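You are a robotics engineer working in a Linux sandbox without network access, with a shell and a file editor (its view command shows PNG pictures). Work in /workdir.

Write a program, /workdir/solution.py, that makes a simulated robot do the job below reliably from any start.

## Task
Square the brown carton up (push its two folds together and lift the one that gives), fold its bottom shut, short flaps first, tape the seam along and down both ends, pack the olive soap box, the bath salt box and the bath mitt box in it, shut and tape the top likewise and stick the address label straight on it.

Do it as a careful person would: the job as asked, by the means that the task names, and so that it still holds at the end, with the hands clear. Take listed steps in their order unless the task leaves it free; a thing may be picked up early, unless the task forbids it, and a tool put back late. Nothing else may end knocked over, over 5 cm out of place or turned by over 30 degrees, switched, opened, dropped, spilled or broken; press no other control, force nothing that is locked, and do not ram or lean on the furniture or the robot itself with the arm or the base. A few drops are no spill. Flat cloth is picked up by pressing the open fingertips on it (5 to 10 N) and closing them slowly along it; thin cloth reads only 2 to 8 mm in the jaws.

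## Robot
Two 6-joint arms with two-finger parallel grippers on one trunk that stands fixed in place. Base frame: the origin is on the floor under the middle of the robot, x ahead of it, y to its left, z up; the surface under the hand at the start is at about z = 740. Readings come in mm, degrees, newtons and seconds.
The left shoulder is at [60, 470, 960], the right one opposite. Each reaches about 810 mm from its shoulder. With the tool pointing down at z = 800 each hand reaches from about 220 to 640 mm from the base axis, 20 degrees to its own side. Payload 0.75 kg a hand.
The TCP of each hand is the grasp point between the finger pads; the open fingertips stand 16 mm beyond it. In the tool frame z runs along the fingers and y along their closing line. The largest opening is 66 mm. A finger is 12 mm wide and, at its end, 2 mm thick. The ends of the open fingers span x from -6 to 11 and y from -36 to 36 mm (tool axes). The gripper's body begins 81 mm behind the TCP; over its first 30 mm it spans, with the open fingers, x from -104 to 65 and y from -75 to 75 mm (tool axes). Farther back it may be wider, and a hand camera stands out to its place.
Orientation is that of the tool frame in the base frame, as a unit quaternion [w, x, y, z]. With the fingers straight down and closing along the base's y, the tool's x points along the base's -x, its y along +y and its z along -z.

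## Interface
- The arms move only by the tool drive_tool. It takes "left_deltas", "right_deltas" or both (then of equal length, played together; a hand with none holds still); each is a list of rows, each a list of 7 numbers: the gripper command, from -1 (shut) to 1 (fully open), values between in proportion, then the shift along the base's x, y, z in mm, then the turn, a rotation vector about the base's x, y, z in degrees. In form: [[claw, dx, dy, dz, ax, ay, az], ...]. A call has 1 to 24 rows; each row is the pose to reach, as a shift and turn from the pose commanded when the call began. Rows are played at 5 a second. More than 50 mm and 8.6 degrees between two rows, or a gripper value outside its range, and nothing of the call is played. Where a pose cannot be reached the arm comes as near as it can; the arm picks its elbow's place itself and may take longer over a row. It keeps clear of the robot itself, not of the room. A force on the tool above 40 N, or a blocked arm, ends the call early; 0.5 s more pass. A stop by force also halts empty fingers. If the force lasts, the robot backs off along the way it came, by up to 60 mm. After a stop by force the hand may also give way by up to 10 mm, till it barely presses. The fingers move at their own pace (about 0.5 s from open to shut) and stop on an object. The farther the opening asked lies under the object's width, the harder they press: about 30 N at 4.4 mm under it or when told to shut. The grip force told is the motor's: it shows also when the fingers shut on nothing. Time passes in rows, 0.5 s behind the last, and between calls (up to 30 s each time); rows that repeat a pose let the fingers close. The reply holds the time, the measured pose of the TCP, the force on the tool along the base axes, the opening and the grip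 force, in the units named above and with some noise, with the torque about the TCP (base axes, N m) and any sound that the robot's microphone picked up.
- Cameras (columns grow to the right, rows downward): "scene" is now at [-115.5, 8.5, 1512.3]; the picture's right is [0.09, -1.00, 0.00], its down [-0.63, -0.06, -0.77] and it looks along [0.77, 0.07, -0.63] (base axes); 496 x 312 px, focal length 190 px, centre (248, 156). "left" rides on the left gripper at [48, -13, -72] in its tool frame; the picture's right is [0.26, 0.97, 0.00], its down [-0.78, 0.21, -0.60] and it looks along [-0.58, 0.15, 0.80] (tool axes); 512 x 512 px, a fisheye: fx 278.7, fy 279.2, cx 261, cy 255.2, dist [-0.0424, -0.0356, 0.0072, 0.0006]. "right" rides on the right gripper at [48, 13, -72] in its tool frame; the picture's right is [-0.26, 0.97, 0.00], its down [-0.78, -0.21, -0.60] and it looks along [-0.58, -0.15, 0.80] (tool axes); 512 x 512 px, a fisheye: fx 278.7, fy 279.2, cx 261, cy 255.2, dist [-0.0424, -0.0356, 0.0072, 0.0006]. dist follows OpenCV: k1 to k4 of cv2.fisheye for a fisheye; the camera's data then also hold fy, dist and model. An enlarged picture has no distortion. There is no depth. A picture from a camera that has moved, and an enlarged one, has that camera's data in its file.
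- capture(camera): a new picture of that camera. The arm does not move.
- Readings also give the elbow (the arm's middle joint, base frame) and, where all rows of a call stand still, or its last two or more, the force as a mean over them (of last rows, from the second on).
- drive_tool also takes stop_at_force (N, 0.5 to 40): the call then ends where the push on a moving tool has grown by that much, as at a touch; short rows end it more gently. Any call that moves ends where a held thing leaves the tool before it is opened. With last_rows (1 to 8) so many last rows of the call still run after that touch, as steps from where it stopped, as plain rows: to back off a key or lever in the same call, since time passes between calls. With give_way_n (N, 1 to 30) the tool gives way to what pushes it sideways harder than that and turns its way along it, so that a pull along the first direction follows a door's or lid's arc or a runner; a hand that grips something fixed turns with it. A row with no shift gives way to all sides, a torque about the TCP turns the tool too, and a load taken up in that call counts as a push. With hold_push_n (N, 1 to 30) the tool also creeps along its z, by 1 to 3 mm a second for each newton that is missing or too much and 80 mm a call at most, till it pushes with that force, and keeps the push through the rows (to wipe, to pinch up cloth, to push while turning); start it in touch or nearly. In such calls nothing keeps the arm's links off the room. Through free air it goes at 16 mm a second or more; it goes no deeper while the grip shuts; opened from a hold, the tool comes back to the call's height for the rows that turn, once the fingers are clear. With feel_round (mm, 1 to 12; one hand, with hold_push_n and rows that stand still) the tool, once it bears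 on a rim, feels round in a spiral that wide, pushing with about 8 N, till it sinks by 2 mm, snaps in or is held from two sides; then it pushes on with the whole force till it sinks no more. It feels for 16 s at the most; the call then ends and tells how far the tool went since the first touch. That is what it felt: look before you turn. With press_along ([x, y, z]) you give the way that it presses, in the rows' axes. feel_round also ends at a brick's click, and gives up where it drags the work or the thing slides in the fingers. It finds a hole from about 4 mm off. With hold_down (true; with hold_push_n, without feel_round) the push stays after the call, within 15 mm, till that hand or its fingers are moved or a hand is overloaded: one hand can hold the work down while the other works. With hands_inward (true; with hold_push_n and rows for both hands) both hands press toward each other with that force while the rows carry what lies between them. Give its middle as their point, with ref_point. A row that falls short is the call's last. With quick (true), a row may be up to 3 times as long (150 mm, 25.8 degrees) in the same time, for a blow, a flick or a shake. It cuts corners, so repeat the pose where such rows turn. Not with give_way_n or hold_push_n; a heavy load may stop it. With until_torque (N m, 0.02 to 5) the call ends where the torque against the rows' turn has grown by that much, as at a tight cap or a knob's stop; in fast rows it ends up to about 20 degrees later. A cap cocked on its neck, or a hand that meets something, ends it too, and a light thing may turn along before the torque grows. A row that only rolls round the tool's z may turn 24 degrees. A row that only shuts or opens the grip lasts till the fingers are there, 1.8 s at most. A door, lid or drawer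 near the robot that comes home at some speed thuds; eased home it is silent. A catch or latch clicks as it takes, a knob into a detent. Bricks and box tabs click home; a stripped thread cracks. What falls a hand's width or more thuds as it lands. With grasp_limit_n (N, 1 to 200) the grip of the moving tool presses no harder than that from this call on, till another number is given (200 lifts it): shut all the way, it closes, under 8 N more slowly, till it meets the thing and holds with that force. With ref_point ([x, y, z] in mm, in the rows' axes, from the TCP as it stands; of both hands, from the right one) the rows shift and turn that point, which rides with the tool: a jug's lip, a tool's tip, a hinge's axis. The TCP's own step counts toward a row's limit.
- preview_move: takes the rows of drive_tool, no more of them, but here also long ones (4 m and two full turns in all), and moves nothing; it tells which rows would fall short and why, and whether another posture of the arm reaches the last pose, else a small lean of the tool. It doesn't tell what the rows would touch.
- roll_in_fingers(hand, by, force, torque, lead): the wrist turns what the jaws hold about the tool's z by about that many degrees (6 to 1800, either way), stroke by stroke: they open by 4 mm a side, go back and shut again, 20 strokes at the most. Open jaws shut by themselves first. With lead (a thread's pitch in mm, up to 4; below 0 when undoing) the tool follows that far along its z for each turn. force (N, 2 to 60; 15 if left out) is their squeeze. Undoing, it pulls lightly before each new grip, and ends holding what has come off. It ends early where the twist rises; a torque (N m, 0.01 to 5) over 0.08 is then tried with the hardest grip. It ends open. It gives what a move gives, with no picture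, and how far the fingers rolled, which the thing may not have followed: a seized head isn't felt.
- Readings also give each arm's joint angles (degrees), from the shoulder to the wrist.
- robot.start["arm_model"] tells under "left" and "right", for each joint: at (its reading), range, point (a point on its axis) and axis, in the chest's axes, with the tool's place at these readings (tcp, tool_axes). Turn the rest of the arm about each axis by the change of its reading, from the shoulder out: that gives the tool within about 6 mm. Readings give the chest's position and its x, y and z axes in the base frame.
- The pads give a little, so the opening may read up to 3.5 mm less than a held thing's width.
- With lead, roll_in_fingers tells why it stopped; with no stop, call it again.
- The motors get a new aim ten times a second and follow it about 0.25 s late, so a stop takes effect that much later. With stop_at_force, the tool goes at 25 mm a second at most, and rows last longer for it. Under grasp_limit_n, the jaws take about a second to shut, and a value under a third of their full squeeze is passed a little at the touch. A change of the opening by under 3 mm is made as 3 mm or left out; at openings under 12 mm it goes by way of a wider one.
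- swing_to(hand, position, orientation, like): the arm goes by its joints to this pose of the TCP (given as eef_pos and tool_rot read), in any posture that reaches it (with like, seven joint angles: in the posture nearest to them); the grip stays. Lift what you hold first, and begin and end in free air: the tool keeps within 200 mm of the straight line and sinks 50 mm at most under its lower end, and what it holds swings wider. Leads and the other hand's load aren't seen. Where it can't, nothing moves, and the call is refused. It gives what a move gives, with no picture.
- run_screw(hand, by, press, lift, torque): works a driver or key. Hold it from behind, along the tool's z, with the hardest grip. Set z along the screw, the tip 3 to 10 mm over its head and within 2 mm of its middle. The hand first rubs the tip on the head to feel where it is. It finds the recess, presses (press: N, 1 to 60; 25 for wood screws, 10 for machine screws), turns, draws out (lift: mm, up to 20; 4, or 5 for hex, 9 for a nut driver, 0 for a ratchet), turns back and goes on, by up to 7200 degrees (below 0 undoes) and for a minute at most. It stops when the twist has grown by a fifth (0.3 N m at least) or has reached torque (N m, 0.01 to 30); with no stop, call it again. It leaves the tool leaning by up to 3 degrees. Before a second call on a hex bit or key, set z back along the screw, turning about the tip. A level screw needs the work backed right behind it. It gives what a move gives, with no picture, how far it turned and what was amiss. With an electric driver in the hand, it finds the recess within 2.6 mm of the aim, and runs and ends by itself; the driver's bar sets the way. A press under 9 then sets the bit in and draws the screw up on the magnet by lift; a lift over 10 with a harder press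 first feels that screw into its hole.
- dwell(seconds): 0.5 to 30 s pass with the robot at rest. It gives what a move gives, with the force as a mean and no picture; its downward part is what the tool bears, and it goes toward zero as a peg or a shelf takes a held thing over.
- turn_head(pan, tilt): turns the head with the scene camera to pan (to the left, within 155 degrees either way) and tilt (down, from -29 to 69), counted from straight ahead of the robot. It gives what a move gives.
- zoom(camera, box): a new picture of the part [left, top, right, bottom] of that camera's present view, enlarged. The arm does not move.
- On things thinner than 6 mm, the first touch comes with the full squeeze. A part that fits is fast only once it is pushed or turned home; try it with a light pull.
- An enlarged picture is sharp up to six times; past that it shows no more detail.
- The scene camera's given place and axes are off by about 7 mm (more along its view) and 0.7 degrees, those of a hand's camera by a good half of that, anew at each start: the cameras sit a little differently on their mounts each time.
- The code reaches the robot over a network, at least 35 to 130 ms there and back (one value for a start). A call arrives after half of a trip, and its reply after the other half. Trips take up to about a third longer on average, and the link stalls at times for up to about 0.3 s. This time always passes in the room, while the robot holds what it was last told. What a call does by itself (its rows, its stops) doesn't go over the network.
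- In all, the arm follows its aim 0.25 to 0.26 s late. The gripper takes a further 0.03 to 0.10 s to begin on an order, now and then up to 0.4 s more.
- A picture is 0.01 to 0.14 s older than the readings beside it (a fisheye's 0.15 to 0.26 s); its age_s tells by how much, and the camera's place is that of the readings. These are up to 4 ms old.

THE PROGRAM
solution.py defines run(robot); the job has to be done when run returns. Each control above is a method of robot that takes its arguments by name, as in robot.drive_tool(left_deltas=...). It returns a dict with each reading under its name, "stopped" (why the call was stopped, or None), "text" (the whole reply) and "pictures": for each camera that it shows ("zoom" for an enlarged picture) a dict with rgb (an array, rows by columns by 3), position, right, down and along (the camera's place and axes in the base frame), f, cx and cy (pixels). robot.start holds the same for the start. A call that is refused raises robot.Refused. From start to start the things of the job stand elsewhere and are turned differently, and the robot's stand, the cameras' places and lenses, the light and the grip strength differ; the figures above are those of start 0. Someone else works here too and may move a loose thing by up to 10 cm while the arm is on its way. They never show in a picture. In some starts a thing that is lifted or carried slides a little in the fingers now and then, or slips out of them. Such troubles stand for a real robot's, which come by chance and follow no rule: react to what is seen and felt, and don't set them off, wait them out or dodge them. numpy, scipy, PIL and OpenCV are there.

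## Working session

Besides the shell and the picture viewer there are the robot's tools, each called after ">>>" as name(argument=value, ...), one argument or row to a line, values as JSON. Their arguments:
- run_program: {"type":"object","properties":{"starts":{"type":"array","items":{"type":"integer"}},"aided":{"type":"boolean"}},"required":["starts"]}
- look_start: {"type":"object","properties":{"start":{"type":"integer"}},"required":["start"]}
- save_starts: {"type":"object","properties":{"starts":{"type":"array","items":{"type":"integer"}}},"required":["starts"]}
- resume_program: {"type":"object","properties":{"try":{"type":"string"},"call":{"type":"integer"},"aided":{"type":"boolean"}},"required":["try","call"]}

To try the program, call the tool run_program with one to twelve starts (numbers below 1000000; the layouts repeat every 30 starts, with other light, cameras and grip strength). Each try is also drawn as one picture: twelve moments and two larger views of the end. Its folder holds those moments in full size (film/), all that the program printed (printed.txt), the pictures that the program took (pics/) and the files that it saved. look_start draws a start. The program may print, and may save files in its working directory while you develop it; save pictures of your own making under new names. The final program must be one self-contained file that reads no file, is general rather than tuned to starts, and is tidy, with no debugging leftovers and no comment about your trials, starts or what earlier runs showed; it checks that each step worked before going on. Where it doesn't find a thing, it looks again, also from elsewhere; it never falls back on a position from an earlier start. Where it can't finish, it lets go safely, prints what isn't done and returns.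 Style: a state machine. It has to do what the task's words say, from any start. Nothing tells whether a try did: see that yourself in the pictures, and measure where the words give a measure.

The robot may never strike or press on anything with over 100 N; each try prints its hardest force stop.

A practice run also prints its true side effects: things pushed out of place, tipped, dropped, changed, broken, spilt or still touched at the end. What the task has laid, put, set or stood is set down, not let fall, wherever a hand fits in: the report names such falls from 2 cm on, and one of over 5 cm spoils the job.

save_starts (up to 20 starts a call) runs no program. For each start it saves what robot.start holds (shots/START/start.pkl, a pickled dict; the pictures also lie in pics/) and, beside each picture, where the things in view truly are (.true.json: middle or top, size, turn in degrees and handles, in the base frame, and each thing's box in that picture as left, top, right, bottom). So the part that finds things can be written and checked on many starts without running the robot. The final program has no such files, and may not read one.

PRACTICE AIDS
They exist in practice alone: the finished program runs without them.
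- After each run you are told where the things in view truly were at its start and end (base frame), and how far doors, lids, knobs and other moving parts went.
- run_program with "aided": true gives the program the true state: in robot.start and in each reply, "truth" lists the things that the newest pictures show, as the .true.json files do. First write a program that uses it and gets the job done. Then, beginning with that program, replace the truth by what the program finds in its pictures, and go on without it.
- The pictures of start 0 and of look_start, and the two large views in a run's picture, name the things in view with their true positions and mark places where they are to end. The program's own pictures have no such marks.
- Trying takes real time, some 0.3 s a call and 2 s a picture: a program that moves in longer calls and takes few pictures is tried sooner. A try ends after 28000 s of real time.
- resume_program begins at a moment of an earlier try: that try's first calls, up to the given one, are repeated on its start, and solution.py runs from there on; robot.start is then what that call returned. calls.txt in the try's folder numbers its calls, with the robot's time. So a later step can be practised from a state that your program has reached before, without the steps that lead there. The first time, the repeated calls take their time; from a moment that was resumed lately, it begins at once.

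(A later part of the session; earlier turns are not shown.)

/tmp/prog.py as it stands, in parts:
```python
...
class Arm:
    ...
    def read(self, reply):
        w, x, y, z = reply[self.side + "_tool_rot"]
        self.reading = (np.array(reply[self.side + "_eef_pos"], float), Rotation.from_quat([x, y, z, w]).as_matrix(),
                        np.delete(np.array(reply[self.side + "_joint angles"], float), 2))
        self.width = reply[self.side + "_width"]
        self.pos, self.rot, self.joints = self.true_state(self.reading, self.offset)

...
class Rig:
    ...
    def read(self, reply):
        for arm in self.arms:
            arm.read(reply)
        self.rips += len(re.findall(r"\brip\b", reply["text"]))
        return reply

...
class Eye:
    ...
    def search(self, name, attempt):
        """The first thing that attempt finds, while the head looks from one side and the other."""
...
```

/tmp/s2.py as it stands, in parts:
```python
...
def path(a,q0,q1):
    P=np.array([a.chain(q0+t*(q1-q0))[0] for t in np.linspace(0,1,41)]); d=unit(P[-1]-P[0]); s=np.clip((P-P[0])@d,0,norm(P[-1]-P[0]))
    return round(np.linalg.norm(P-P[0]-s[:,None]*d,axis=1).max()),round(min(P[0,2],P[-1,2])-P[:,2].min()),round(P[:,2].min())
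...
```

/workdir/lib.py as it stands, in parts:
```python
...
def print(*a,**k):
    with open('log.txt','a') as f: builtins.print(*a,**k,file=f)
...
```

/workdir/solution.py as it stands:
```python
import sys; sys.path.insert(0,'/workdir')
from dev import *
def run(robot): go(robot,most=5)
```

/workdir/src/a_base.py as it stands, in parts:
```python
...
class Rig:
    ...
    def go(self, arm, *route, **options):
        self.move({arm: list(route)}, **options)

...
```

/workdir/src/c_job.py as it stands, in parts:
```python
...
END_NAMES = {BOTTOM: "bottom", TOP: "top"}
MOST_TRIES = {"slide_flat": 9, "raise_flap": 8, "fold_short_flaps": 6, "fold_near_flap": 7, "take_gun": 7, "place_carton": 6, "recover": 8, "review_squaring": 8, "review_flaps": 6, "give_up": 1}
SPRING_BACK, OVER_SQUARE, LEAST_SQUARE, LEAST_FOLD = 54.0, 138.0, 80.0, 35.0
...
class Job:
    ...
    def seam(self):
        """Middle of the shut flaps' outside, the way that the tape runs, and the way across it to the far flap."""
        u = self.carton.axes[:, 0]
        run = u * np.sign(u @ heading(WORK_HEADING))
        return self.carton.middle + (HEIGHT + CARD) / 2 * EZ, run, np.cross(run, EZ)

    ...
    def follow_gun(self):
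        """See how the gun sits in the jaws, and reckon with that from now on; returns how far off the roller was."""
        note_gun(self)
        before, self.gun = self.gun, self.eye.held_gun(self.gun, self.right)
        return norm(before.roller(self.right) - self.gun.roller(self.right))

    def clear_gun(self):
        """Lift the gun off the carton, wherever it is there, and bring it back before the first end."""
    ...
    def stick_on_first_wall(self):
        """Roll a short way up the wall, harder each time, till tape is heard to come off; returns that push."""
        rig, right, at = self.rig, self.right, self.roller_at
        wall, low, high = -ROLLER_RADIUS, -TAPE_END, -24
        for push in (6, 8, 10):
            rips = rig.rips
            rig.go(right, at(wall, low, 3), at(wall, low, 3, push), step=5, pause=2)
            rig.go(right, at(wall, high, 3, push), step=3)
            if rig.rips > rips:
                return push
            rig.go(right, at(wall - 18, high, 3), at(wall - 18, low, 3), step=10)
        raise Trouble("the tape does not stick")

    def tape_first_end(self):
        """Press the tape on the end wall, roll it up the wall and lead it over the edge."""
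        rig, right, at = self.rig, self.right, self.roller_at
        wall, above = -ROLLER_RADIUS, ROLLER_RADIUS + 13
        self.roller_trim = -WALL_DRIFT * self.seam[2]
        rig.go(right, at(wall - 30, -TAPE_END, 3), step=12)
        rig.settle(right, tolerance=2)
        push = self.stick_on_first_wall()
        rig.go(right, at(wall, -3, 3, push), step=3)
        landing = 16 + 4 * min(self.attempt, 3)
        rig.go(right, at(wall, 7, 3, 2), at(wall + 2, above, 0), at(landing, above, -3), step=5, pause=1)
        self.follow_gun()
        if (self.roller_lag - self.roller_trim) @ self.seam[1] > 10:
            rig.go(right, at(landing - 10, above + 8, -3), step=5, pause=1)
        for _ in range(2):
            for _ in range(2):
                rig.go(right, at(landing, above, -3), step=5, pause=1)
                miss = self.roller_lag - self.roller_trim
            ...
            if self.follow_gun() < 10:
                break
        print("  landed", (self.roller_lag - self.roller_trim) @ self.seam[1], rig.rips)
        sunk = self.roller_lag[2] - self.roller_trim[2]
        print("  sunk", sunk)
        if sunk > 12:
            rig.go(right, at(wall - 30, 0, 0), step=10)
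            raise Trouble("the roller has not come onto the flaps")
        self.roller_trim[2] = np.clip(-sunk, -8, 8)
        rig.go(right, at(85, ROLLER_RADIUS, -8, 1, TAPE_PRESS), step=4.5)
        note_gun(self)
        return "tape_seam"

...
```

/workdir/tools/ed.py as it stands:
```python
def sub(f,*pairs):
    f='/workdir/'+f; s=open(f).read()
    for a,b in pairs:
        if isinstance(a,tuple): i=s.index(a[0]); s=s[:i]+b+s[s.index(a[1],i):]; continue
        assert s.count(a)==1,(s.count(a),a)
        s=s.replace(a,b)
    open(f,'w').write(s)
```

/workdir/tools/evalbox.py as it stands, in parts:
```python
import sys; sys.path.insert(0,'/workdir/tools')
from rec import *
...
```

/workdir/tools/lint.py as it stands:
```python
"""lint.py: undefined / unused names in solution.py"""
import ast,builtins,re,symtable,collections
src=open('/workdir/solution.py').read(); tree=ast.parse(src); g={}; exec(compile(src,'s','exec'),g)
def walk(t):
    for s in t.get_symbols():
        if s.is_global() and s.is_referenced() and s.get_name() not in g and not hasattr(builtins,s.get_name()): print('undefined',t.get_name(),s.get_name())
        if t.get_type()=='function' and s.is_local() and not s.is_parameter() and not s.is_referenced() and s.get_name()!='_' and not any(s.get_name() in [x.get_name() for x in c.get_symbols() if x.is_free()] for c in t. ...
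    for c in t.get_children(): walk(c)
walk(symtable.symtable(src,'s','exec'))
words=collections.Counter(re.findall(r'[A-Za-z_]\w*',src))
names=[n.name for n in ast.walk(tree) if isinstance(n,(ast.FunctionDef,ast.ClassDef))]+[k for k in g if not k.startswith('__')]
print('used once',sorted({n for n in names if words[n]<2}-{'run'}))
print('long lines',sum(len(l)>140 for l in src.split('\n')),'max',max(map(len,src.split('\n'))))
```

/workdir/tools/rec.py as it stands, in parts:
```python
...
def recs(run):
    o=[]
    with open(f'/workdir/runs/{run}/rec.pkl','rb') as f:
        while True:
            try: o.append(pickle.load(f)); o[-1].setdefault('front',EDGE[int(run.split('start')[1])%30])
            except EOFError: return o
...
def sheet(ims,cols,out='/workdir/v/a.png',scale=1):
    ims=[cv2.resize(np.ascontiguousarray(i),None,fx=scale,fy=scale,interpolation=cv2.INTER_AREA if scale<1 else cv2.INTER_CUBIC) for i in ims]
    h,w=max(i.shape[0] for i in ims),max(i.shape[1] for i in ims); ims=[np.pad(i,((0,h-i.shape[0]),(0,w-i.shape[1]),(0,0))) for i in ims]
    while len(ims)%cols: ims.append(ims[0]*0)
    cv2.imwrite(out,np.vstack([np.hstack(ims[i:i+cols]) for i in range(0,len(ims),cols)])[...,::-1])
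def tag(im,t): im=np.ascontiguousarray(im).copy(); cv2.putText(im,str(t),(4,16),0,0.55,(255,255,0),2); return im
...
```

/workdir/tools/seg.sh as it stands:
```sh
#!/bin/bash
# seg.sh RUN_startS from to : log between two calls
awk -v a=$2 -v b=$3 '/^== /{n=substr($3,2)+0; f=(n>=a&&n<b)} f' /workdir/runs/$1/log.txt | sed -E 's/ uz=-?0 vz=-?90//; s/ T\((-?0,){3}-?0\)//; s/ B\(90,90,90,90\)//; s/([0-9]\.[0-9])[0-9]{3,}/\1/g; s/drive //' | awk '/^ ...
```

```bash
cd /workdir && for d in runs/09[56]_*; do echo -n "--- $d"; awk '/^== /{st=$2; if(st=="tape_first_end") printf "\n%s", $3} st=="tape_first_end"&&/heard/{s=$0; sub(/.*heard: /,"",s); w=$0; sub(/.* w/,"",w); sub(/ .*/,"",w); p=$0; sub(/.*p\(/,"",p); sub(/\).*/,"",p); split(p,a,","); if(n++<99) printf " %s z%s w%s<%s>", $1,a[3],w,s} st=="tape_first_end"&&/u,w,z/{printf " %s", $3} /^  tape \[/{gsub(/[],[]/,""); printf "  => %s %s", $2,$3}' $d/log.txt; echo; done | grep -E "^---|z9[0-9][0-9] " | cut -c1-210
```

```text
--- runs/095_start202029
@716 [720] z983 w24.3<rip> (20,-6,23) [728] z1057 w21.9<snap, rip> (22,3,17) [731] z1053 w21.9<rip, rip> (82,-1,17)  => 2 63
@804 [807] z984 w24.3<rip> [808] z1013 w24.6<rip, snap, rip> [809] z1034 w24.6<rip> (27,-5,22) [815] z1057 w21.9<rip> (26,4,17) [818] z1053 w21.9<rip, rip> (82,-1,17)
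@888 [893] z982 w24.0<rip> [894] z1013 w24.0<snap, rip> (29,-6,22) [901] z1055 w21.9<rip> (31,2,17) [904] z1052 w21.9<rip, rip> (83,-1,17)  => 63 61
--- runs/095_start221746
@519 [522] z980 w24.4<rip> [524] z1034 w24.4<snap, rip> (23,-2,24) [530] z1049 w22.4<rip> (28,1,12) [533] z1043 w22.9<rip, rip> (86,-2,10)  => 63 61
@611 [615] z976 w24.4<rip> [618] z1057 w21.7<snap, rip> (25,-3,22) (34,1,10) (32,2,11) [630] z1038 w23.1<snap, rip> (85,-2,7)  => 64 61
--- runs/095_start343286
@505 [508] z984 w22.4<rip> [509] z1017 w22.4<rip, snap, rip> [510] z1039 w22.9<rip> (23,-3,23) [516] z1059 w21.8<rip> (23,1,17) [519] z1056 w21.8<rip, rip> (80,-2,17)  => 63 61
--- runs/095_start54
@530 [534] z974 w24.6<rip> [535] z1007 w25.1<rip, snap, rip> [536] z1028 w25.1<rip> (21,-5,20) [542] z1050 w21.9<rip> (27,3,17) [545] z1044 w22.4<rip, rip> (84,-4,14)  => 64 60
--- runs/095_start575368
--- runs/095_start809200
@513 [516] z983 w23.8<rip> [517] z1012 w24.2<snap, rip> [518] z1032 w24.2<rip> (20,-5,22) [524] z1053 w21.8<rip> (24,4,17) [527] z1050 w21.8<rip, rip> (80,0,17)  => 63 61
--- runs/095_start835313
@497 [500] z981 w22.6<rip> [501] z1012 w22.8<rip, snap, rip> [502] z1035 w22.8<rip> (19,-5,21) [508] z1055 w21.6<rip> (23,2,15) [511] z1050 w21.6<rip, rip> (83,-1,14)  => 64 63
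--- runs/095_start895525
@520 [526] z978 w23.4<rip> [527] z1007 w23.8<rip, snap, rip> [528] z1028 w23.8<rip> (20,-5,21) [534] z1049 w21.7<rip> (19,3,16) [537] z1047 w21.7<rip, rip> (80,-2,17)  => 63 62
--- runs/096_start202029
@539 [542] z982 w24.0<rip> (23,-4,22) [550] z1055 w22.4<snap, rip> (26,2,16) [553] z1051 w22.4<rip, rip> (82,-1,15)  => 0 64
@623 [629] z982 w24.0<rip> [630] z1013 w24.0<snap, rip> [631] z1034 w24.0<rip> (24,-7,23) [637] z1053 w22.1<rip> (27,2,17) [640] z1049 w22.1<rip, rip> (83,-3,17)  => 66 63
--- runs/096_start211531
@516 [520] z980 w22.6<rip> [521] z1012 w22.6<rip, snap, rip> [522] z1033 w22.6<rip> (18,-4,23) [528] z1054 w21.7<rip> (21,3,16) [531] z1051 w21.7<rip, rip> (80,1,16)  => 64 63
--- runs/096_start221746
@531 [534] z981 w24.4<rip> (19,-5,22) [542] z1053 w21.8<snap, rip> (25,0,16) [545] z1049 w22.0<rip, rip> (83,-1,16)  => 3 65
@615 [618] z978 w23.7<rip> [619] z1011 w23.7<rip, snap, rip> [620] z1032 w23.8<rip> (23,-4,23) [626] z1047 w22.4<rip> (30,-1,10) [629] z1042 w22.5<rip, rip> (84,-2,8)  => 65 62
--- runs/096_start372775
@509 [512] z978 w23.4<rip> [513] z1007 w23.6<rip, snap, rip> [514] z1027 w23.6<rip> (24,-4,22) [520] z1048 w21.7<rip> (25,2,16) [523] z1045 w21.7<rip, rip> (84,0,16)  => 66 64
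--- runs/096_start501788
@506 [510] z978 w22.9<rip> [511] z1006 w23.0<rip, snap, rip> [512] z1027 w23.0<rip> (22,-6,21) [518] z1047 w21.8<rip> (22,-1,14) [521] z1042 w21.8<rip, rip> (81,-2,14)  => 65 64
--- runs/096_start573765
@488 [491] z981 w24.1<rip> [492] z1012 w24.1<rip, snap, rip> [493] z1034 w24.1<rip> (23,-4,22) [499] z1055 w21.8<rip> (25,3,17) [502] z1051 w21.8<rip, rip> (83,-1,16)  => 64 65
--- runs/096_start575368
@508 [511] z984 w23.0<rip> [512] z1012 w23.2<rip, snap, rip> [513] z1033 w23.2<rip> (23,-3,23) [519] z1057 w21.6<rip> (24,4,18) [522] z1053 w21.6<rip, rip> (82,-1,18)  => 63 62
--- runs/096_start618844
@538 [541] z980 w24.1<rip> [542] z1010 w24.1<rip, snap, rip> [543] z1031 w24.1<rip> (23,-4,21) [549] z1054 w21.8<rip> (23,3,17) [552] z1049 w21.8<rip, rip> (83,-1,17)  => 61 63
```

```bash
cd /workdir && python3 - <<'E'
import sys,glob; sys.path.insert(0,'tools')
from rec import *
ims=[]
for d in sorted(glob.glob('runs/096_*')):
    r=[q for q in recs(d[5:]) if q['kind']=='far']
    if r: ims.append(tag(np.uint8(255*(r[0]['rgb'][100:420,60:460]/255)**0.7),d[14:]))
sheet(ims,4,scale=0.8)
E
grep -n "rips" src/*.py dev.py tools/dry2.py | cut -c1-150
```

```text
src/a_base.py:378:        self.rips = 0
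src/a_base.py:390:        self.rips += len(re.findall(r"\brip\b", reply["text"]))
src/c_job.py:764:            rips = rig.rips
src/c_job.py:767:            if rig.rips > rips:
src/c_job.py:797:        print("  landed", (self.roller_lag - self.roller_trim) @ self.seam[1], rig.rips)
src/c_job.py:846:        rips, push = rig.rips, 2.0
src/c_job.py:852:            if rig.rips > rips:
dev.py:107:    log(f"  roller[{e.robot.n}] u,w,z",ii([d@run,d@across,d[2]]),f'lean {np.degrees(np.arcsin(-G[:,0]@run)):.0f} rips {job.rig.rips}',t and
```

View /workdir/v/a.png

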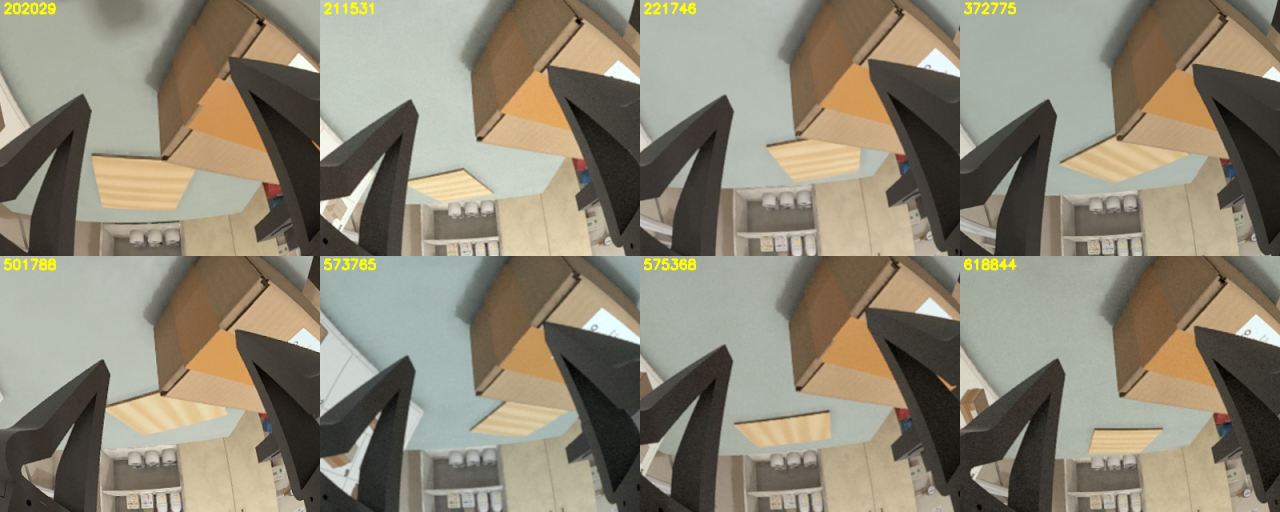

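```bash
cd /workdir && python3 - <<'E'
import glob,re
n=0
for d in sorted(glob.glob('runs/09[356]_*')):
    t=open(d+'/log.txt').read()
    for m in re.finditer(r'== tape_first_end @(\d+)\n(.*?)(?=== (?:tape_last_end|recover))',t,re.S):
        ev=[(int(a),int(z),s) for a,z,s in re.findall(r'\[(\d+)\] drive R p\(-?\d+,-?\d+,(\d+)\).*heard: (.*)',m[2])]
        n+=1
        top=ev and ev[0][1]<1040
        late=[e for e in ev if 'snap' in e[2] and (not top or e[1]>1022)]
        chk=re.search(r'tape (\[.*\])',t[m.end():])
        if late: print(d[5:],m[1],'top' if top else 'bottom',late,chk and chk[1][:14])
print(n)
E
```

```text
093_start202029 419 bottom [(447, 1118, 'snap')] [62, 65, 66, 6
093_start202029 502 bottom [(524, 1117, 'snap')] [64, 67, 65, 6
093_start202029 756 top [(761, 1036, 'snap, rip')] [64, 63, 62, 6
093_start809200 593 top [(613, 1049, 'snap')] [64, 62, 61, 6
093_start809200 669 top [(689, 1049, 'snap')] [64, 61, 61, 6
093_start809200 746 top [(751, 1031, 'snap, rip'), (766, 1049, 'snap')] [63, 64, 64, 6
095_start202029 450 bottom [(468, 1122, 'snap')] [66, 65, 63, 6
095_start202029 716 top [(728, 1057, 'snap, rip')] [2, 63, 62, 63
095_start221746 519 top [(524, 1034, 'snap, rip')] [63, 61, 62, 6
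095_start221746 611 top [(618, 1057, 'snap, rip'), (630, 1038, 'snap, rip')] [64, 61, 61, 6
096_start202029 282 bottom [(288, 1056, 'rip, snap')] [63, 64, 62, 6
096_start202029 539 top [(550, 1055, 'snap, rip')] [0, 64, 65, 64
096_start221746 277 bottom [(282, 1057, 'rip, snap')] [63, 63, 63, 6
096_start221746 531 top [(542, 1053, 'snap, rip')] [3, 65, 62, 61
62
```

```bash
cd /workdir && W=120 tools/seg.sh 096_start202029 282 300 | head -14; W=120 tools/seg.sh 096_start221746 277 290 | head -8;  W=120 tools/seg.sh 095_start202029 450 470 | head -18; W=120 tools/seg.sh 093_start809200 593 600 | head -18; for d in runs/096_*; do awk '/^== /{st=$2; if(st=="tape_first_end") printf "\n%s", $3} st=="tape_first_end"&&/heard/{s=$0; sub(/.*heard: /,"",s); p=$0; sub(/.*p\(/,"",p); sub(/\).*/,"",p); split(p,a,","); printf " %s z%s<%s>", $1,a[3],s}' $d/log.txt; done | grep -v "z9[0-9][0-9]<"
```

```text
tape_first_end@282:[288] R p(491,-127,1056) e[-2.5  7.5  2.2] F(0,0,0) w21.9 heard: rip, snap
[290] R p(458,-98,1080) e[-20.3  27.8  -4.3] F(6,-1,-11) w25.7 heard: rip
[291] R p(457,-97,1104) e[-21.   29.1  -1.9] F(6,-1,-11) w25.9 heard: rip, rip
[292] R p(473,-122,1138) e[ 5.6 -1.8  7.6] F(12,3,2) w21.9 heard: rip
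  roller[293] u,w,z (3,-6,29) lean -1 rips 5 true-believed in gun axes(13,-1,-6) tilt 95 w21.9
  pivot 4.3 1.3 270 [14.5  0.   0. ]
  miss [2.9 5.6 4.5]
  miss [-0.   0.4 -2.6]
[298] R p(466,-106,1134) e[-4.8  9.  -2.5] F(2,0,8) w22.1 heard: rip
  roller[299] u,w,z (27,0,12) lean -4 rips 6 true-believed in gun axes(-1,-4,-1) tilt 90 w22.1
  pivot 1.4 1.1 316 [0. 0. 0.]
  landed -6.5 6
  sunk 0.0
[301] R p(430,-90,1130) e[-0.2  2.   3.2] F(8,4,9) w22.4 heard: rip, rip
tape_first_end@277:[282] R p(490,-68,1057) e[-2.4  5.3  2.1] F(2,-1,1) w21.7 heard: rip, snap
[284] R p(453,-38,1082) e[-24.1  27.2  -4.1] F(6,-1,-12) w26.3 heard: rip
[285] R p(450,-36,1103) e[-26.4  29.   -3.7] F(7,1,-10) w26.7 heard: rip
  roller[287] u,w,z (23,-3,28) lean -3 rips 3 true-believed in gun axes(8,-2,-5) tilt 97 w21.8
  pivot 5.0 3.3 304 [0. 0. 0.]
  miss [ 4.5  4.8 -1.2]
  miss [-0.1 -1.5 -0.7]
[291] R p(467,-47,1121) e[-3.8  8.3  3.5] F(3,1,10) w22.6 heard: rip
tape_first_end@450:[457] R p(482,-92,1080) e[-21.7  27.3  -3.5] F(7,0,-10) w25.4 heard: rip
[458] R p(483,-92,1101) e[-20.8  28.   -2.9] F(7,1,-10) w25.4 heard: rip
  roller[460] u,w,z (8,-10,25) lean -1 rips 21 true-believed in gun axes(11,2,-9) tilt 98 w21.9
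  pivot 5.8 2.2 304 [11.5  0.   0. ]
  miss [3.5 5.8 4.5]
  miss [-0.9  0.2 -2.8]
  roller[466] u,w,z (33,0,13) lean -4 rips 21 true-believed in gun axes(0,-6,-4) tilt 93 w22.1
  pivot 3.1 -0.9 199 [0. 0. 0.]
  landed -4.9 21
  sunk -0.5
[468] R p(449,-89,1122) e[-3.1  4.5 -0.9] F(9,5,8) w22.7 heard: snap
  roller[469] u,w,z (84,-3,10) lean -8 rips 21 true-believed in gun axes(0,-7,-5) tilt 93 w22.7
tape_seam@469:  roller[482] u,w,z (174,-4,7) lean -8 rips 21 true-believed in gun axes(1,-10,-5) tilt 94 w23.2
  roller[485] u,w,z (193,0,10) lean -9 rips 21 true-believed in gun axes(2,-6,-6) tilt 95 w22.4
  pivot 5.1 6.8 297 [0. 0. 0.]
  e804  glim[487] mid(373,-68,859) u-20 th=93  ERR(1,1,0) yaw-0 th2 
tape_first_end@593:[596] R p(473,-26,987) e[-14.   14.8   2.7] F(10,3,-5) w23.8 heard: rip
[597] R p(471,-28,1013) e[-15.3  12.9  -1.6] F(5,-1,-8) w23.8 heard: rip, snap, rip
[598] R p(470,-28,1033) e[-16.4  13.4  -2.8] F(5,0,-11) w24.2 heard: rip
  roller[600] u,w,z (26,-4,24) lean -4 rips 29 true-believed in gun axes(1,-2,0) tilt 94 w21.8
  pivot 1.8 -1.2 254 [0. 0. 0.]
  miss [5.2 3.  3. ]
  miss [ 0.1  1.1 -3.7]
  roller[605] u,w,z (26,1,18) lean -4 rips 29 true-believed in gun axes(2,-3,-1) tilt 95 w21.8
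  pivot 2.8 -2.2 265 [0. 0. 0.]
  landed -2.2 29
  sunk -5.5
  roller[608] u,w,z (82,-1,18) lean -8 rips 29 true-believed in gun axes(2,-3,-3) tilt 96 w21.8

@282 [288] z1056<rip, snap> [290] z1080<rip> [291] z1104<rip, rip> [292] z1138<rip> [298] z1134<rip> [301] z1130<rip, rip>
@258 [262] z1080<rip> [263] z1102<rip> [269] z1122<rip> [272] z1118<rip, rip>
@277 [282] z1057<rip, snap> [284] z1082<rip> [285] z1103<rip> [291] z1121<rip> [294] z1129<rip> [299] z1115<rip, rip>
@253 [257] z1080<rip> [258] z1101<rip> [264] z1117<rip> [267] z1114<rip, rip>
@249 [256] z1078<rip> [257] z1101<rip> [263] z1116<rip> [266] z1113<rip, rip>
@241 [245] z1082<rip> [246] z1104<rip> [252] z1124<rip> [255] z1120<rip, rip>
@260 [264] z1083<rip> [265] z1104<rip> [271] z1126<rip> [274] z1122<rip, rip>
@268 [272] z1080<rip> [273] z1102<rip> [279] z1121<rip> [282] z1117<rip, rip>
```

```bash
cd /workdir && python3 - <<'E'
import sys; sys.path.insert(0,'/workdir/tools')
from ed import sub
sub('src/a_base.py',('        self.rips = 0\n','        self.heard = Counter()\n'),
('''        self.rips += len(re.findall(r"\\brip\\b", reply["text"]))''','''        self.heard.update(re.findall(r"\\b(?:rip|snap)\\b", reply["text"]))'''))
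sub('src/c_job.py',
('''            rips = rig.rips
            rig.go(right, at(wall, low, 3), at(wall, low, 3, push), step=5, pause=2)
            rig.go(right, at(wall, high, 3, push), step=3)
            if rig.rips > rips:''','''            rig.go(right, at(wall, low, 3), at(wall, low, 3, push), step=5, pause=2)
            rips = rig.heard["rip"]
            rig.go(right, at(wall, high, 3, push), step=3)
            if rig.heard["rip"] > rips:'''),
('''        push = self.stick_on_first_wall()
''','''        push = self.stick_on_first_wall()
        snaps = rig.heard["snap"]
'''),
('''self.seam[1], rig.rips)''','''self.seam[1], dict(rig.heard))'''),
('''        self.roller_trim[2] = np.clip(-sunk, -8, 8)
''','''        if rig.heard["snap"] > snaps:
            self.clear_gun()
            self.follow_gun()
            return "tape_first_end"
        self.roller_trim[2] = np.clip(-sunk, -8, 8)
'''),
('''        """Press the tape on the end wall, roll it up the wall and lead it over the edge."""''',
 '''        """Press the tape on the end wall, roll it up the wall and lead it over the edge; anew, if it is heard to snap there."""'''),
('rips, push = rig.rips, 2.0','rips, push = rig.heard["rip"], 2.0'),
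('''            if rig.rips > rips:
                break''','''            if rig.heard["rip"] > rips:
                break'''),
('"take_gun": 7, ','"take_gun": 7, "hold_flaps": 7, "tape_first_end": 10, '))
sub('dev.py',('{job.rig.rips}','{job.rig.heard["rip"]}'))
E
grep -n "rip" tools/dry2.py | cut -c1-200; sed -n 107p dev.py | cut -c1-200; python3 --version; sed -n '/^MOST_TRIES/p' src/c_job.py; grep -n "^== \(raise_flap\|fold_near\)" runs/096_start202029/log.txt runs/096_start221746/log.txt runs/096_start618844/log.txt | cut -c1-70; sed -n '/def slide_flat/,/def shear/p' src/c_job.py
```

```text
16:            r=dict(s.start,text='rip',stopped=None,truth=[]); r['pictures']=dict(s.start['pictures'],zoom=s.start['pictures']['scene']); return r
21:    a.pos,a.rot,a.joints=a.aim.pos,a.aim.rot,a.planned; a.width=(a.aim.grip+1)*33 if a.aim.grip>-1 else (20 if a.side=='right' and a.pos[1]<-150 and a.pos[2]<800 else 3.0)
22:    if cur and 'box' in cur[0].state and a.aim.grip==-1: a.width=(cur[0].boxes_left or BOXES)[0].size[1]-1
56:def hand_points(arm,aim): return aim.pos+hand_local((aim.grip+1)*16.5 if aim.grip>-1 else 0,arm.sign)@aim.rot.T
99:        if held and j.gun.hand_pos is not None and aim.grip==-1:
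115:        p,r,ax,pts=arm.chain(q0+t*(q1-q0)); P=hand_points(arm,Aim(p,r,arm.aim.grip))
144:    Z=open('log.txt').read().strip().split('\n')
    log(f"  roller[{e.robot.n}] u,w,z",ii([d@run,d@across,d[2]]),f'lean {np.degrees(np.arcsin(-G[:,0]@run)):.0f} rips {job.rig.heard["rip"]}',t and f"true-believed in gun axes{ii(G.T@(vec(*t['centre']
Python 3.13.15
MOST_TRIES = {"slide_flat": 9, "raise_flap": 8, "fold_short_flaps": 6, "fold_near_flap": 7, "take_gun": 7, "hold_flaps": 7, "tape_first_end": 10, "place_carton": 6, "recover": 8, "review_squaring": 8, "review_flaps": 6, "give_up": 1}
runs/096_start202029/log.txt:15:== raise_flap @80
runs/096_start202029/log.txt:19:== raise_flap @109
runs/096_start202029/log.txt:23:== raise_flap @137
runs/096_start202029/log.txt:61:== fold_near_flap @240
runs/096_start202029/log.txt:190:== fold_near_flap @493
runs/096_start221746/log.txt:15:== raise_flap @78
runs/096_start221746/log.txt:19:== raise_flap @106
runs/096_start221746/log.txt:23:== raise_flap @133
runs/096_start221746/log.txt:61:== fold_near_flap @232
runs/096_start221746/log.txt:189:== fold_near_flap @484
runs/096_start618844/log.txt:15:== raise_flap @78
runs/096_start618844/log.txt:19:== raise_flap @104
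runs/096_start618844/log.txt:21:== raise_flap_further @105
runs/096_start618844/log.txt:60:== fold_near_flap @225
runs/096_start618844/log.txt:184:== fold_near_flap @479
runs/096_start618844/log.txt:188:== fold_near_flap @488
runs/096_start618844/log.txt:192:== fold_near_flap @496
    def slide_flat(self):
        """Draw the flat carton to where both hands can work on it."""
        rig, carton, goal = self.rig, self.carton, self.lane.flat_place(self.carton)
        if goal is None or self.attempt % 4 == 0:
            return "raise_flap"
        routes = {}
        for arm, along in ((self.left, -35), (self.right, 175)):
            spot = carton.point(along, 0, 8)
            path = [middle + spin @ (spot - carton.middle)
                    for spin, middle in (between(carton, goal, share) for share in np.linspace(0, 1, 6))]
            toward = bearing(path[3] - arm.shoulder)
            routes[arm] = choose(arm, ([tip_at(p, tool(toward, tilt, 90), grip=SHUT) for p in path]
                                        for tilt in (12, 22, 32, 40, 46)))
        for arm, route in routes.items():
            self.arrive(arm, replace(route[0], pos=route[0].pos + 20 * EZ))
            self.confirm_carton()
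            drop = self.touch_down(arm, route[0].pos + TIP * route[0].rot[:, 2], route[0].rot) - TABLE - 11.5
            pull = 3 * unit(route[-1].pos - route[0].pos)
            routes[arm] = [replace(aim, pos=aim.pos + drop * EZ, load=wrench(min(i, 1) * pull - 7 * EZ))
                           for i, aim in enumerate(route)]
        rig.move(routes, step=8, pause=2)
        rig.relax(*rig.arms)
        rig.move({arm: Aim(arm.pos + 70 * EZ) for arm in rig.arms})
        self.stand_back(replace(goal, flaps=carton.flaps))
        return "slide_flat"

    def bend_flap(self, goal, push, ajar):
        """Hold the flat carton down and bend its upper bottom flap up: by its edge, or from below if it is ajar."""
        rig, left, right, carton = self.rig, self.left, self.right, self.carton
        _, v, _ = carton.axes.T
        hold, = choose(right, ([tip_at(spot, tool(bearing(spot - right.shoulder) + 25, tilt), grip=SHUT)]
                               for spot in (carton.point(along, 5, 20) for along in (80, 110, 140))
                               for tilt in (35, 42, 48, 54)))
        self.arrive(right, hold)
        self.confirm_carton()
        self.touch_down(right, hold.pos + TIP * hold.rot[:, 2] - 11.5 * EZ, hold.rot)
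        rig.press(right, -23 * EZ)

        hinge = carton.point(60, -HEIGHT / 2, 0)
        beside = hinge - (FLAP + 14) * v - CARD * EZ
        rot = choose(left, ([tip_at(point, tool(bearing(v) + aside, tilt, roll)) for point in (beside, beside + 90 * EZ, hinge + FLAP * EZ)]
                            for roll in (90, -90) for aside in (0, -15, -30, -42, -54, -66) for tilt in (44, 38, 32)))[0].rot

        def arc(angle, radius, inward=0.0, onward=0.0):
            out, on = sin(angle) * EZ - cos(angle) * v, sin(angle) * v + cos(angle) * EZ
            return tip_at(hinge + 5.6 * EZ + radius * out, rot, onward * on - inward * out)

        self.arrive(left, tip_at(beside + 18 * EZ, rot, grip=SHUT))
        if ajar:
            rig.go(left, arc(8, FLAP + 12), arc(12, FLAP - 8), step=5)
        else:
            hinge[2] = self.touch_down(left, beside + 1.4 * EZ, rot, table=True) - 1.4
            rig.go(left, tip_at(hinge - (FLAP + 12) * v + 8 * EZ, rot), step=4)
            rig.settle(left, tolerance=1.5)
            rig.go(left, tip_at(hinge - (FLAP - 6) * v + 8 * EZ, rot), tip_at(hinge - (FLAP - 6) * v + 8 * EZ, rot, 3 * v),
                   tip_at(hinge - (FLAP - 6) * v + 3.6 * EZ, rot, 3 * v), step=3)
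            hinge += v * ((left.tip - hinge) @ v + FLAP - 1)
        rig.go(left, *(arc(a, FLAP - 5, 4, min(push, a / 4)) for a in (6, 15, 25, 35, 45, 60, 75, goal)[2 * ajar:]), step=4)
        rig.go(left, *(arc(a, FLAP - 9) for a in (75, 60, 45, 30)), step=7)
        rig.go(left, arc(25, FLAP + 16))
        rig.relax(right)
        rig.move({right: Aim(right.aim.pos + 90 * EZ), left: Aim(left.aim.pos + 60 * EZ)})
        self.stand_back(carton.with_flaps({BACK_BOTTOM: -41.0}), BACK_BOTTOM)

    def raise_flap(self):
        """Bare the lower bottom flap, by which the carton can then be pinned."""
        if self.eye.is_raised(self.carton, BACK_BOTTOM):
            return "open_carton" if self.carton.flaps[BACK_BOTTOM] < -LEAST_FOLD else "raise_flap_further"
        self.bend_flap(90, 4, ajar=False)
        return "raise_flap"

    def raise_flap_further(self):
        self.bend_flap(102, 7, ajar=True)
        return "open_carton"

    def shear(self, goal, hold=0):
```

```bash
cd /workdir && sed -i 's/{job.rig.heard\["rip"\]}/{[*job.rig.heard.values()]}/' dev.py; W=140 tools/seg.sh 096_start618844 460 510; sed -n '/def fold_short_flaps/,/def take_gun/p' src/c_job.py
```

```text
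hand_over@467:  folded[470] mid(368,20,790) u29 th=90 T(1,109,0,107)
  e580  glim[472] mid(364,21,790) u-29 th=91 T(0,110,0,68)  ERR(-3,0,0) yaw-58 th1 {(1, 1): 49, (3, 1): -39}
  over[475] mid(368,20,790) u29 th=90 T(1,101,0,107)
  held[478] mid(369,20,790) u29 th=90 T(1,100,0,97)
  e471  glim[479] mid(364,21,790) u-29 th=90 T(0,96,0,104)  ERR(-4,0,0) yaw-58 th0 {(3, 1): 7}
fold_near_flap@479:  edge [-0.6  4.2  6.8]
  e540  glim[488] mid(366,23,790) u-28 th=91 T(0,96,0,104)  ERR(-2,3,0) yaw-179 th1 {(3, 1): 7}
fold_near_flap@488:  edge [-0.   4.2  8. ]
  e507  glim[496] mid(366,22,790) u-28 th=91 T(0,96,0,104)  ERR(-2,2,0) yaw-179 th1 {(3, 1): 7}
fold_near_flap@496:  edge [-0.6 -2.1 -1. ]
  half [-0.1 -1.3 -0.1]
  near 3.8
  e872  glim[506] mid(365,23,790) u-27 th=91 T(0,90,88,90)  ERR(-3,3,0) yaw-178 th1 {(0, 1): -90, (2, 1): 88}
fold_far_flap@506:  shut[513] mid(368,20,790) u151 th=90 T(90,90,90,90)
  look[519] mid(364,21,790) u-28 th=90 T(51,90,54,90)  err(64,128,0) yaw0 tilt90
    def fold_short_flaps(self):
        """Both at once, so that the pushes cancel."""
        rig, left, right = self.rig, self.left, self.right
        _, run, _ = self.seam
        pushes = (self.short_fold(self.flap_toward(-run), 106, (54, 39, 26), leans, (sideways - 7, sideways), -90)
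                  for sideways in range(-14, -39, -2) for leans in ((42, 56, 62), (30, 54, 62)))
        routes = {left: choose(left, (self.short_fold(self.flap_toward(run), 116, (54, 48, 46), (32, 32, 24), (sideways, sideways), roll)
                                      for roll in (180, 195, 210) for sideways in (0, -8, -16))),
                  right: choose(right, (route for route in pushes if self.lane.room(route) > 4), easy=48)}
        for arm, route in routes.items():
            self.hover(arm, route[0], 70)
        self.confirm_carton()
        rig.move({arm: route[0] for arm, route in routes.items()})
        rig.move({arm: route[1:6] for arm, route in routes.items()}, step=7)
        print("  short", right.lag @ run, -left.lag @ run)
        if (right.lag - left.lag) @ run > 35:
            rig.move({arm: [route[0], Aim(route[0].pos + 50 * EZ)] for arm, route in routes.items()}, step=12)
            self.stand_back(self.carton)
            return "spread_long_flaps"
        rig.move({arm: route[6:] for arm, route in routes.items()}, step=7)
        print("  shortz", right.lag[2], left.lag[2])
        note(self, "shorts")
        if not -20 < right.lag[2] < 10:
            raise Trouble("a short flap has not come down")
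        self.carton = self.eye.glimpse(self.carton.with_flaps(dict.fromkeys(self.short_flaps, 110.0)))
        return "hand_over"

    def spread_long_flaps(self):
        """A long flap that leans inward bars the short ones: bend both outward."""
        rig, (_, _, across) = self.rig, self.seam
        flaps = {self.left: self.flap_toward(across), self.right: self.flap_toward(-across)}

        def route(flap, lean, sideways):
            rest, inward = min(self.carton.flaps[flap], 0), -self.carton.wall_frame(flap[0])[2]
            rot = rolled(tool_leaning(inward, lean, sideways), -90)

            def beside(angle, push, height):
                hinge, _, out, _ = self.carton.with_flaps({flap: angle}).flap_frame(flap)
                return tip_at(hinge + FLAP * out + (9 + lean / 3) * inward + height * EZ, rot, -push * inward, SHUT)

            return [beside(rest + 14, 0, 25), beside(rest + 14, 0, -14), beside(rest, 0, -14), beside(rest - 17, 3, -14),
                    beside(rest + 6, 0, -14), beside(rest + 6, 0, 45)]

        routes = {arm: choose(arm, (route(flap, lean, sideways) for lean in (15, 22, 29) for sideways in (0, 10, 20, -10))) for arm, flap in flaps.items()}
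        for arm, aims in routes.items():
            self.arrive(arm, aims[0], 50)
        rig.settle(*rig.arms, tolerance=2)
        rig.move({arm: aims[1:4] for arm, aims in routes.items()}, step=5, pause=2)
        note(self, "spread")
        rig.move({arm: aims[4:] for arm, aims in routes.items()}, step=12)
        self.stand_back(self.carton.with_flaps({flap: min(self.carton.flaps[flap], -3.0) for flap in self.long_flaps}))
        return "place_carton"

    def hand_over(self):
        """The open left hand takes both short flaps over, with a finger on each."""
        rig, left, right = self.rig, self.left, self.right
        _, run, _ = self.seam
        near, far = self.flap_toward(run), self.flap_toward(-run)

        def holding(lean):
            top, run, across = self.seam
            rot = rolled(tool_leaning(-run, lean, -4), 180)
            low = top + 36 * across - 5 * run - 19 * EZ
            return [tip_at(low + 23 * run + 70 * EZ, rot, grip=OPEN), tip_at(low + 23 * run + 4 * EZ, rot), tip_at(low, rot)]

        hold = choose(left, (holding(lean) for lean in (10, 13, 16, 19, 22, 26)), beside=(right, right.planned))
        rig.go(right, Aim(load=wrench(-9.5 * EZ)))
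        rig.relax(left)
        note(self, "folded")
        rig.go(left, Aim(left.aim.pos + 55 * EZ + 10 * run), hold[0], step=14)
        before, self.carton = self.carton, self.eye.glimpse(self.carton.with_flaps({near: 68.0}))
        hold = [replace(aim, pos=aim.pos + self.carton.middle - before.middle) for aim in hold]
        rig.go(left, hold[0])
        rig.settle(left, tolerance=2)
        rig.go(left, *hold[1:], step=8)
        note(self, "over")
        rig.relax(right)
        self.withdraw(right, 75, 85)
        note(self, "held")
        self.carton = self.eye.glimpse(self.carton.with_flaps({near: 104.0, far: 96.0}))
        return "fold_near_flap"

    def fold_near_flap(self):
        """The right fingertips press on the flap's edge, which keeps the carton on its feet, and lead it round."""
        rig, left, right = self.rig, self.left, self.right
        top, run, across = self.seam
        flap = self.flap_toward(-across)
        rest = self.carton.flaps[flap]
        outward = (6, 9, 2, -3, 13)[(self.attempt - 1) % 5]

        def pose(angle, sideways, aside, clear=0.0):
            hinge, _, out, normal = self.carton.with_flaps({flap: angle}).flap_frame(flap)
            rot = rolled(tool_leaning(across, np.interp(angle, (0, 45, 80), (15, 25, 42)), sideways), -90)
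            radius, squeeze = np.interp(angle, (45, 80), (FLAP + 1, 46)), np.interp(angle, (45, 70), (5, 0))
            point = hinge + (radius + clear) * out + np.interp(angle, (0, 45, 60), (outward, 4, 7)) * normal - aside * run
            force = -squeeze * out - crease_force(angle - rest, radius) * normal
            return tip_at(point, rot, force * (clear == 0), SHUT)

        fold = choose(right, ([pose(rest, sideways, aside, 16), pose(rest, sideways, aside, 0.1),
                               *(pose(angle, sideways, aside) for angle in np.linspace(rest, 89, 10))]
                              for aside in (55, 65, 75, 85) for sideways in (20, 28, 12, 36)), beside=(left, left.planned))
        self.arrive(right, fold[0], 60)
        rig.settle(right)
        rig.go(right, *fold[1:3], step=5, pause=1)
        print("  edge", right.lag)
        on_edge = right.lag[2] < 3
        if on_edge:
            rig.go(right, *fold[3:7], step=5)
            print("  half", right.lag)
        if not on_edge or right.lag[2] > 5.5:
            rig.go(right, replace(fold[0], pos=np.append(right.pos[:2], fold[0].pos[2] + 10)), Aim(fold[0].pos + 40 * EZ), step=12)
            self.carton = self.eye.glimpse(self.carton, flap)
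            return "fold_near_flap"
        if right.lag[2] < -10:
            rig.go(right, *fold[5:1:-1], fold[0], step=8)
            raise Trouble("the long flap is caught on a short one")
        rig.go(right, *fold[7:], step=5, pause=1)
        rig.press(right, -15 * EZ)
        print("  near", right.tip[2] - top[2])
        if abs(right.tip[2] - top[2] - 3) > 10:
            raise Trouble("the long flap has not come down")
        self.carton = self.carton.with_flaps({flap: 88.0, **dict.fromkeys(self.short_flaps, 90.0)})
        if not is_parked(left):
            self.withdraw(left, 80, 50)
            self.park(left)
        self.carton = self.eye.glimpse(self.carton, self.flap_toward(across))
        return "fold_far_flap"

    def fold_far_flap(self):
        """The right hand holds the carton by the shut flap while the left one pushes the last flap over."""
        rig, left, right = self.rig, self.left, self.right
        _, run, across = self.seam
        flap = self.flap_toward(across)
        rest = self.carton.flaps[flap]

        def pose(angle, sideways, shift):
            rot = rolled(tool_leaning(-across, np.interp(angle, (-50, 30), (78, 45)), sideways), -90)
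            return self.on_flap(flap, angle, np.interp(angle, (0, 60), (60, 52)), rot, shift * run)

        fold = choose(left, ([pose(angle, sideways, shift) for angle in (rest - 18, *np.linspace(rest, 89, 12))]
                                      for shift in (-15, 10, 35) for sideways in (15, 25, 35)), beside=(right, right.planned))
        self.arrive(left, replace(fold[0], pos=fold[0].pos - 45 * fold[0].rot[:, 2]), 90)
        rig.go(left, fold[0])
        braced = [Aim(load=right.aim.load - wrench(0.5 * (aim.load[:3] @ across) * across)) for aim in fold]
        rig.move({left: fold[1:], right: braced[1:]}, step=6, pause=2)
        for force in (11, 15, 19):
            rig.go(left, tip_at(fold[-1].pos + TIP * fold[-1].rot[:, 2], fold[-1].rot, -force * EZ), pause=2)
            if left.lag[2] > -5:
                break
        note(self, "shut")
        rig.wait(8)
        rig.relax(left, right)
        rig.move({arm: Aim(arm.aim.pos + 25 * EZ - 70 * arm.aim.rot[:, 2]) for arm in rig.arms}, step=14)
        self.stand_back(self.carton.with_flaps(dict.fromkeys(self.long_flaps, 50.0)), *self.long_flaps)
        if min(self.carton.flaps[flap] for flap in self.long_flaps) < LEAST_FOLD:
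            raise Trouble("a long flap is not folded")
        return "take_gun"

    # ------------------------------------------------------------ taping

    def take_gun(self):
```

```bash
cd /workdir; cat tools/build.py; python3 tools/build.py && wc solution.py && python3 tools/lint.py | head -20; awk 'length>140{print FILENAME":"FNR": "$0}' src/*.py | grep -v 'print("  '; grep -n "#" solution.py | grep -v "# -----"; grep -n "print(" solution.py
```

```text
"""build.py [dev] : write solution.py, stand-alone or as the dev stub"""
import sys,glob,re
if sys.argv[1:]:
    open('/workdir/solution.py','w').write("import sys; sys.path.insert(0,'/workdir')\nfrom dev import *\ndef run(robot): go(robot,most=5)\n")
else:
    s=''.join(open(f).read() for f in sorted(glob.glob('/workdir/src/[a-z]_*.py')))
    s=''.join(l for l in s.splitlines(True) if not re.match(r'\s*(note(_gun|_box|_label)?\(self|print\("  )',l))
    compile(s,'solution.py','exec'); open('/workdir/solution.py','w').write(s.rstrip()+'\n')
  2387  14373 119095 solution.py
undefined top x
undefined top y
undefined top side
undefined top z
undefined top dx
undefined top dy
undefined top dz
undefined top angle
undefined top back
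unused local deltas pos
unused local deltas rot
unused local eased arm
unused local move i
unused local corners across
unused local outline steps
unused local turning_places spot
unused local fingertips near
unused local fit_carton rounds
unused local parts placed
unused local calibrate reach
src/a_base.py:115: HAND_CORNERS = np.array([(x, side * y, z) for x, y in ((-104, 22), (-28, 66), (28, 66), (65, 26)) for side in (-1, 1) for z in (-81, -100, -120)])
src/b_model.py:248:             return np.sum(np.maximum(lacking, 0) ** 2 * (1, 1, 6, 1)) + ((x - self.nearest) / 4) ** 2 + ((yaw + 90) / 1.5) ** 2 + ((y - 40) / 25) ** 2
src/c_eye.py:6: FINGER_SHAPE = np.array([(x, y, TIP - back) for back in (0, 70) for x in (-5 - 0.3 * back, 5 + 0.17 * back) for y in (0.8, 1.8 + 0.39 * back)])
src/c_job.py:14: MOST_TRIES = {"slide_flat": 9, "raise_flap": 8, "fold_short_flaps": 6, "fold_near_flap": 7, "take_gun": 7, "hold_flaps": 7, "tape_first_end": 10, "place_carton": 6, "recover": 8, "review_squaring": 8, "review_flaps": 6, "give_up": 1}
src/c_job.py:349:         rots = [tool(bearing(v) + aside, tilt, roll) for roll in (90, -90) for aside in (0, -12, -22, -32, -42, -52, -60) for tilt in (47, 44, 41, 38, 35)]
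src/c_job.py:553:         routes = {arm: choose(arm, (route(flap, lean, sideways) for lean in (15, 22, 29) for sideways in (0, 10, 20, -10))) for arm, flap in flaps.items()}
src/c_job.py:880:         rig.go(right, *(gun.slipped(gun.pivot * (angle / ON_NOSE - 1)).tipped(angle) for angle in np.linspace(ON_NOSE, 0, 10)[1:]), step=12, swivel=5)
src/c_job.py:1063:                     Aim(pinch.pos + 72 * back + 45 * EZ), Aim(pinch.pos + 65 * back + 110 * EZ, steep), Aim(pinch.pos + 30 * back + 165 * EZ)]
src/c_job.py:1145:         dabs = choose(right, ([tip_at(spot + height * EZ, rot, -force * EZ, jaws(30)) for spot in spots for height, force in ((14, 0), (1, 7), (14, 0))]
1050:# The brown side plate of the tape gun passes for tape, and makes the gun seem turned toward it.
1264:# Fingertips, azimuth, tilt and roll of the right hand and the way that its wrist is bent; the left one mirrors them.
1276:# Pressed on a wall, the gun gives toward the far flap by about so much.
1278:# Where its handle pries the jaws apart by these millimetres, the gun has turned by these degrees; for each, its roller runs so far ahead.
1343:            print(f"{state.replace('_', ' ')}: {trouble}")
1391:        print("Not done: " + ", ".join(self.doubtful + self.to_do))
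```

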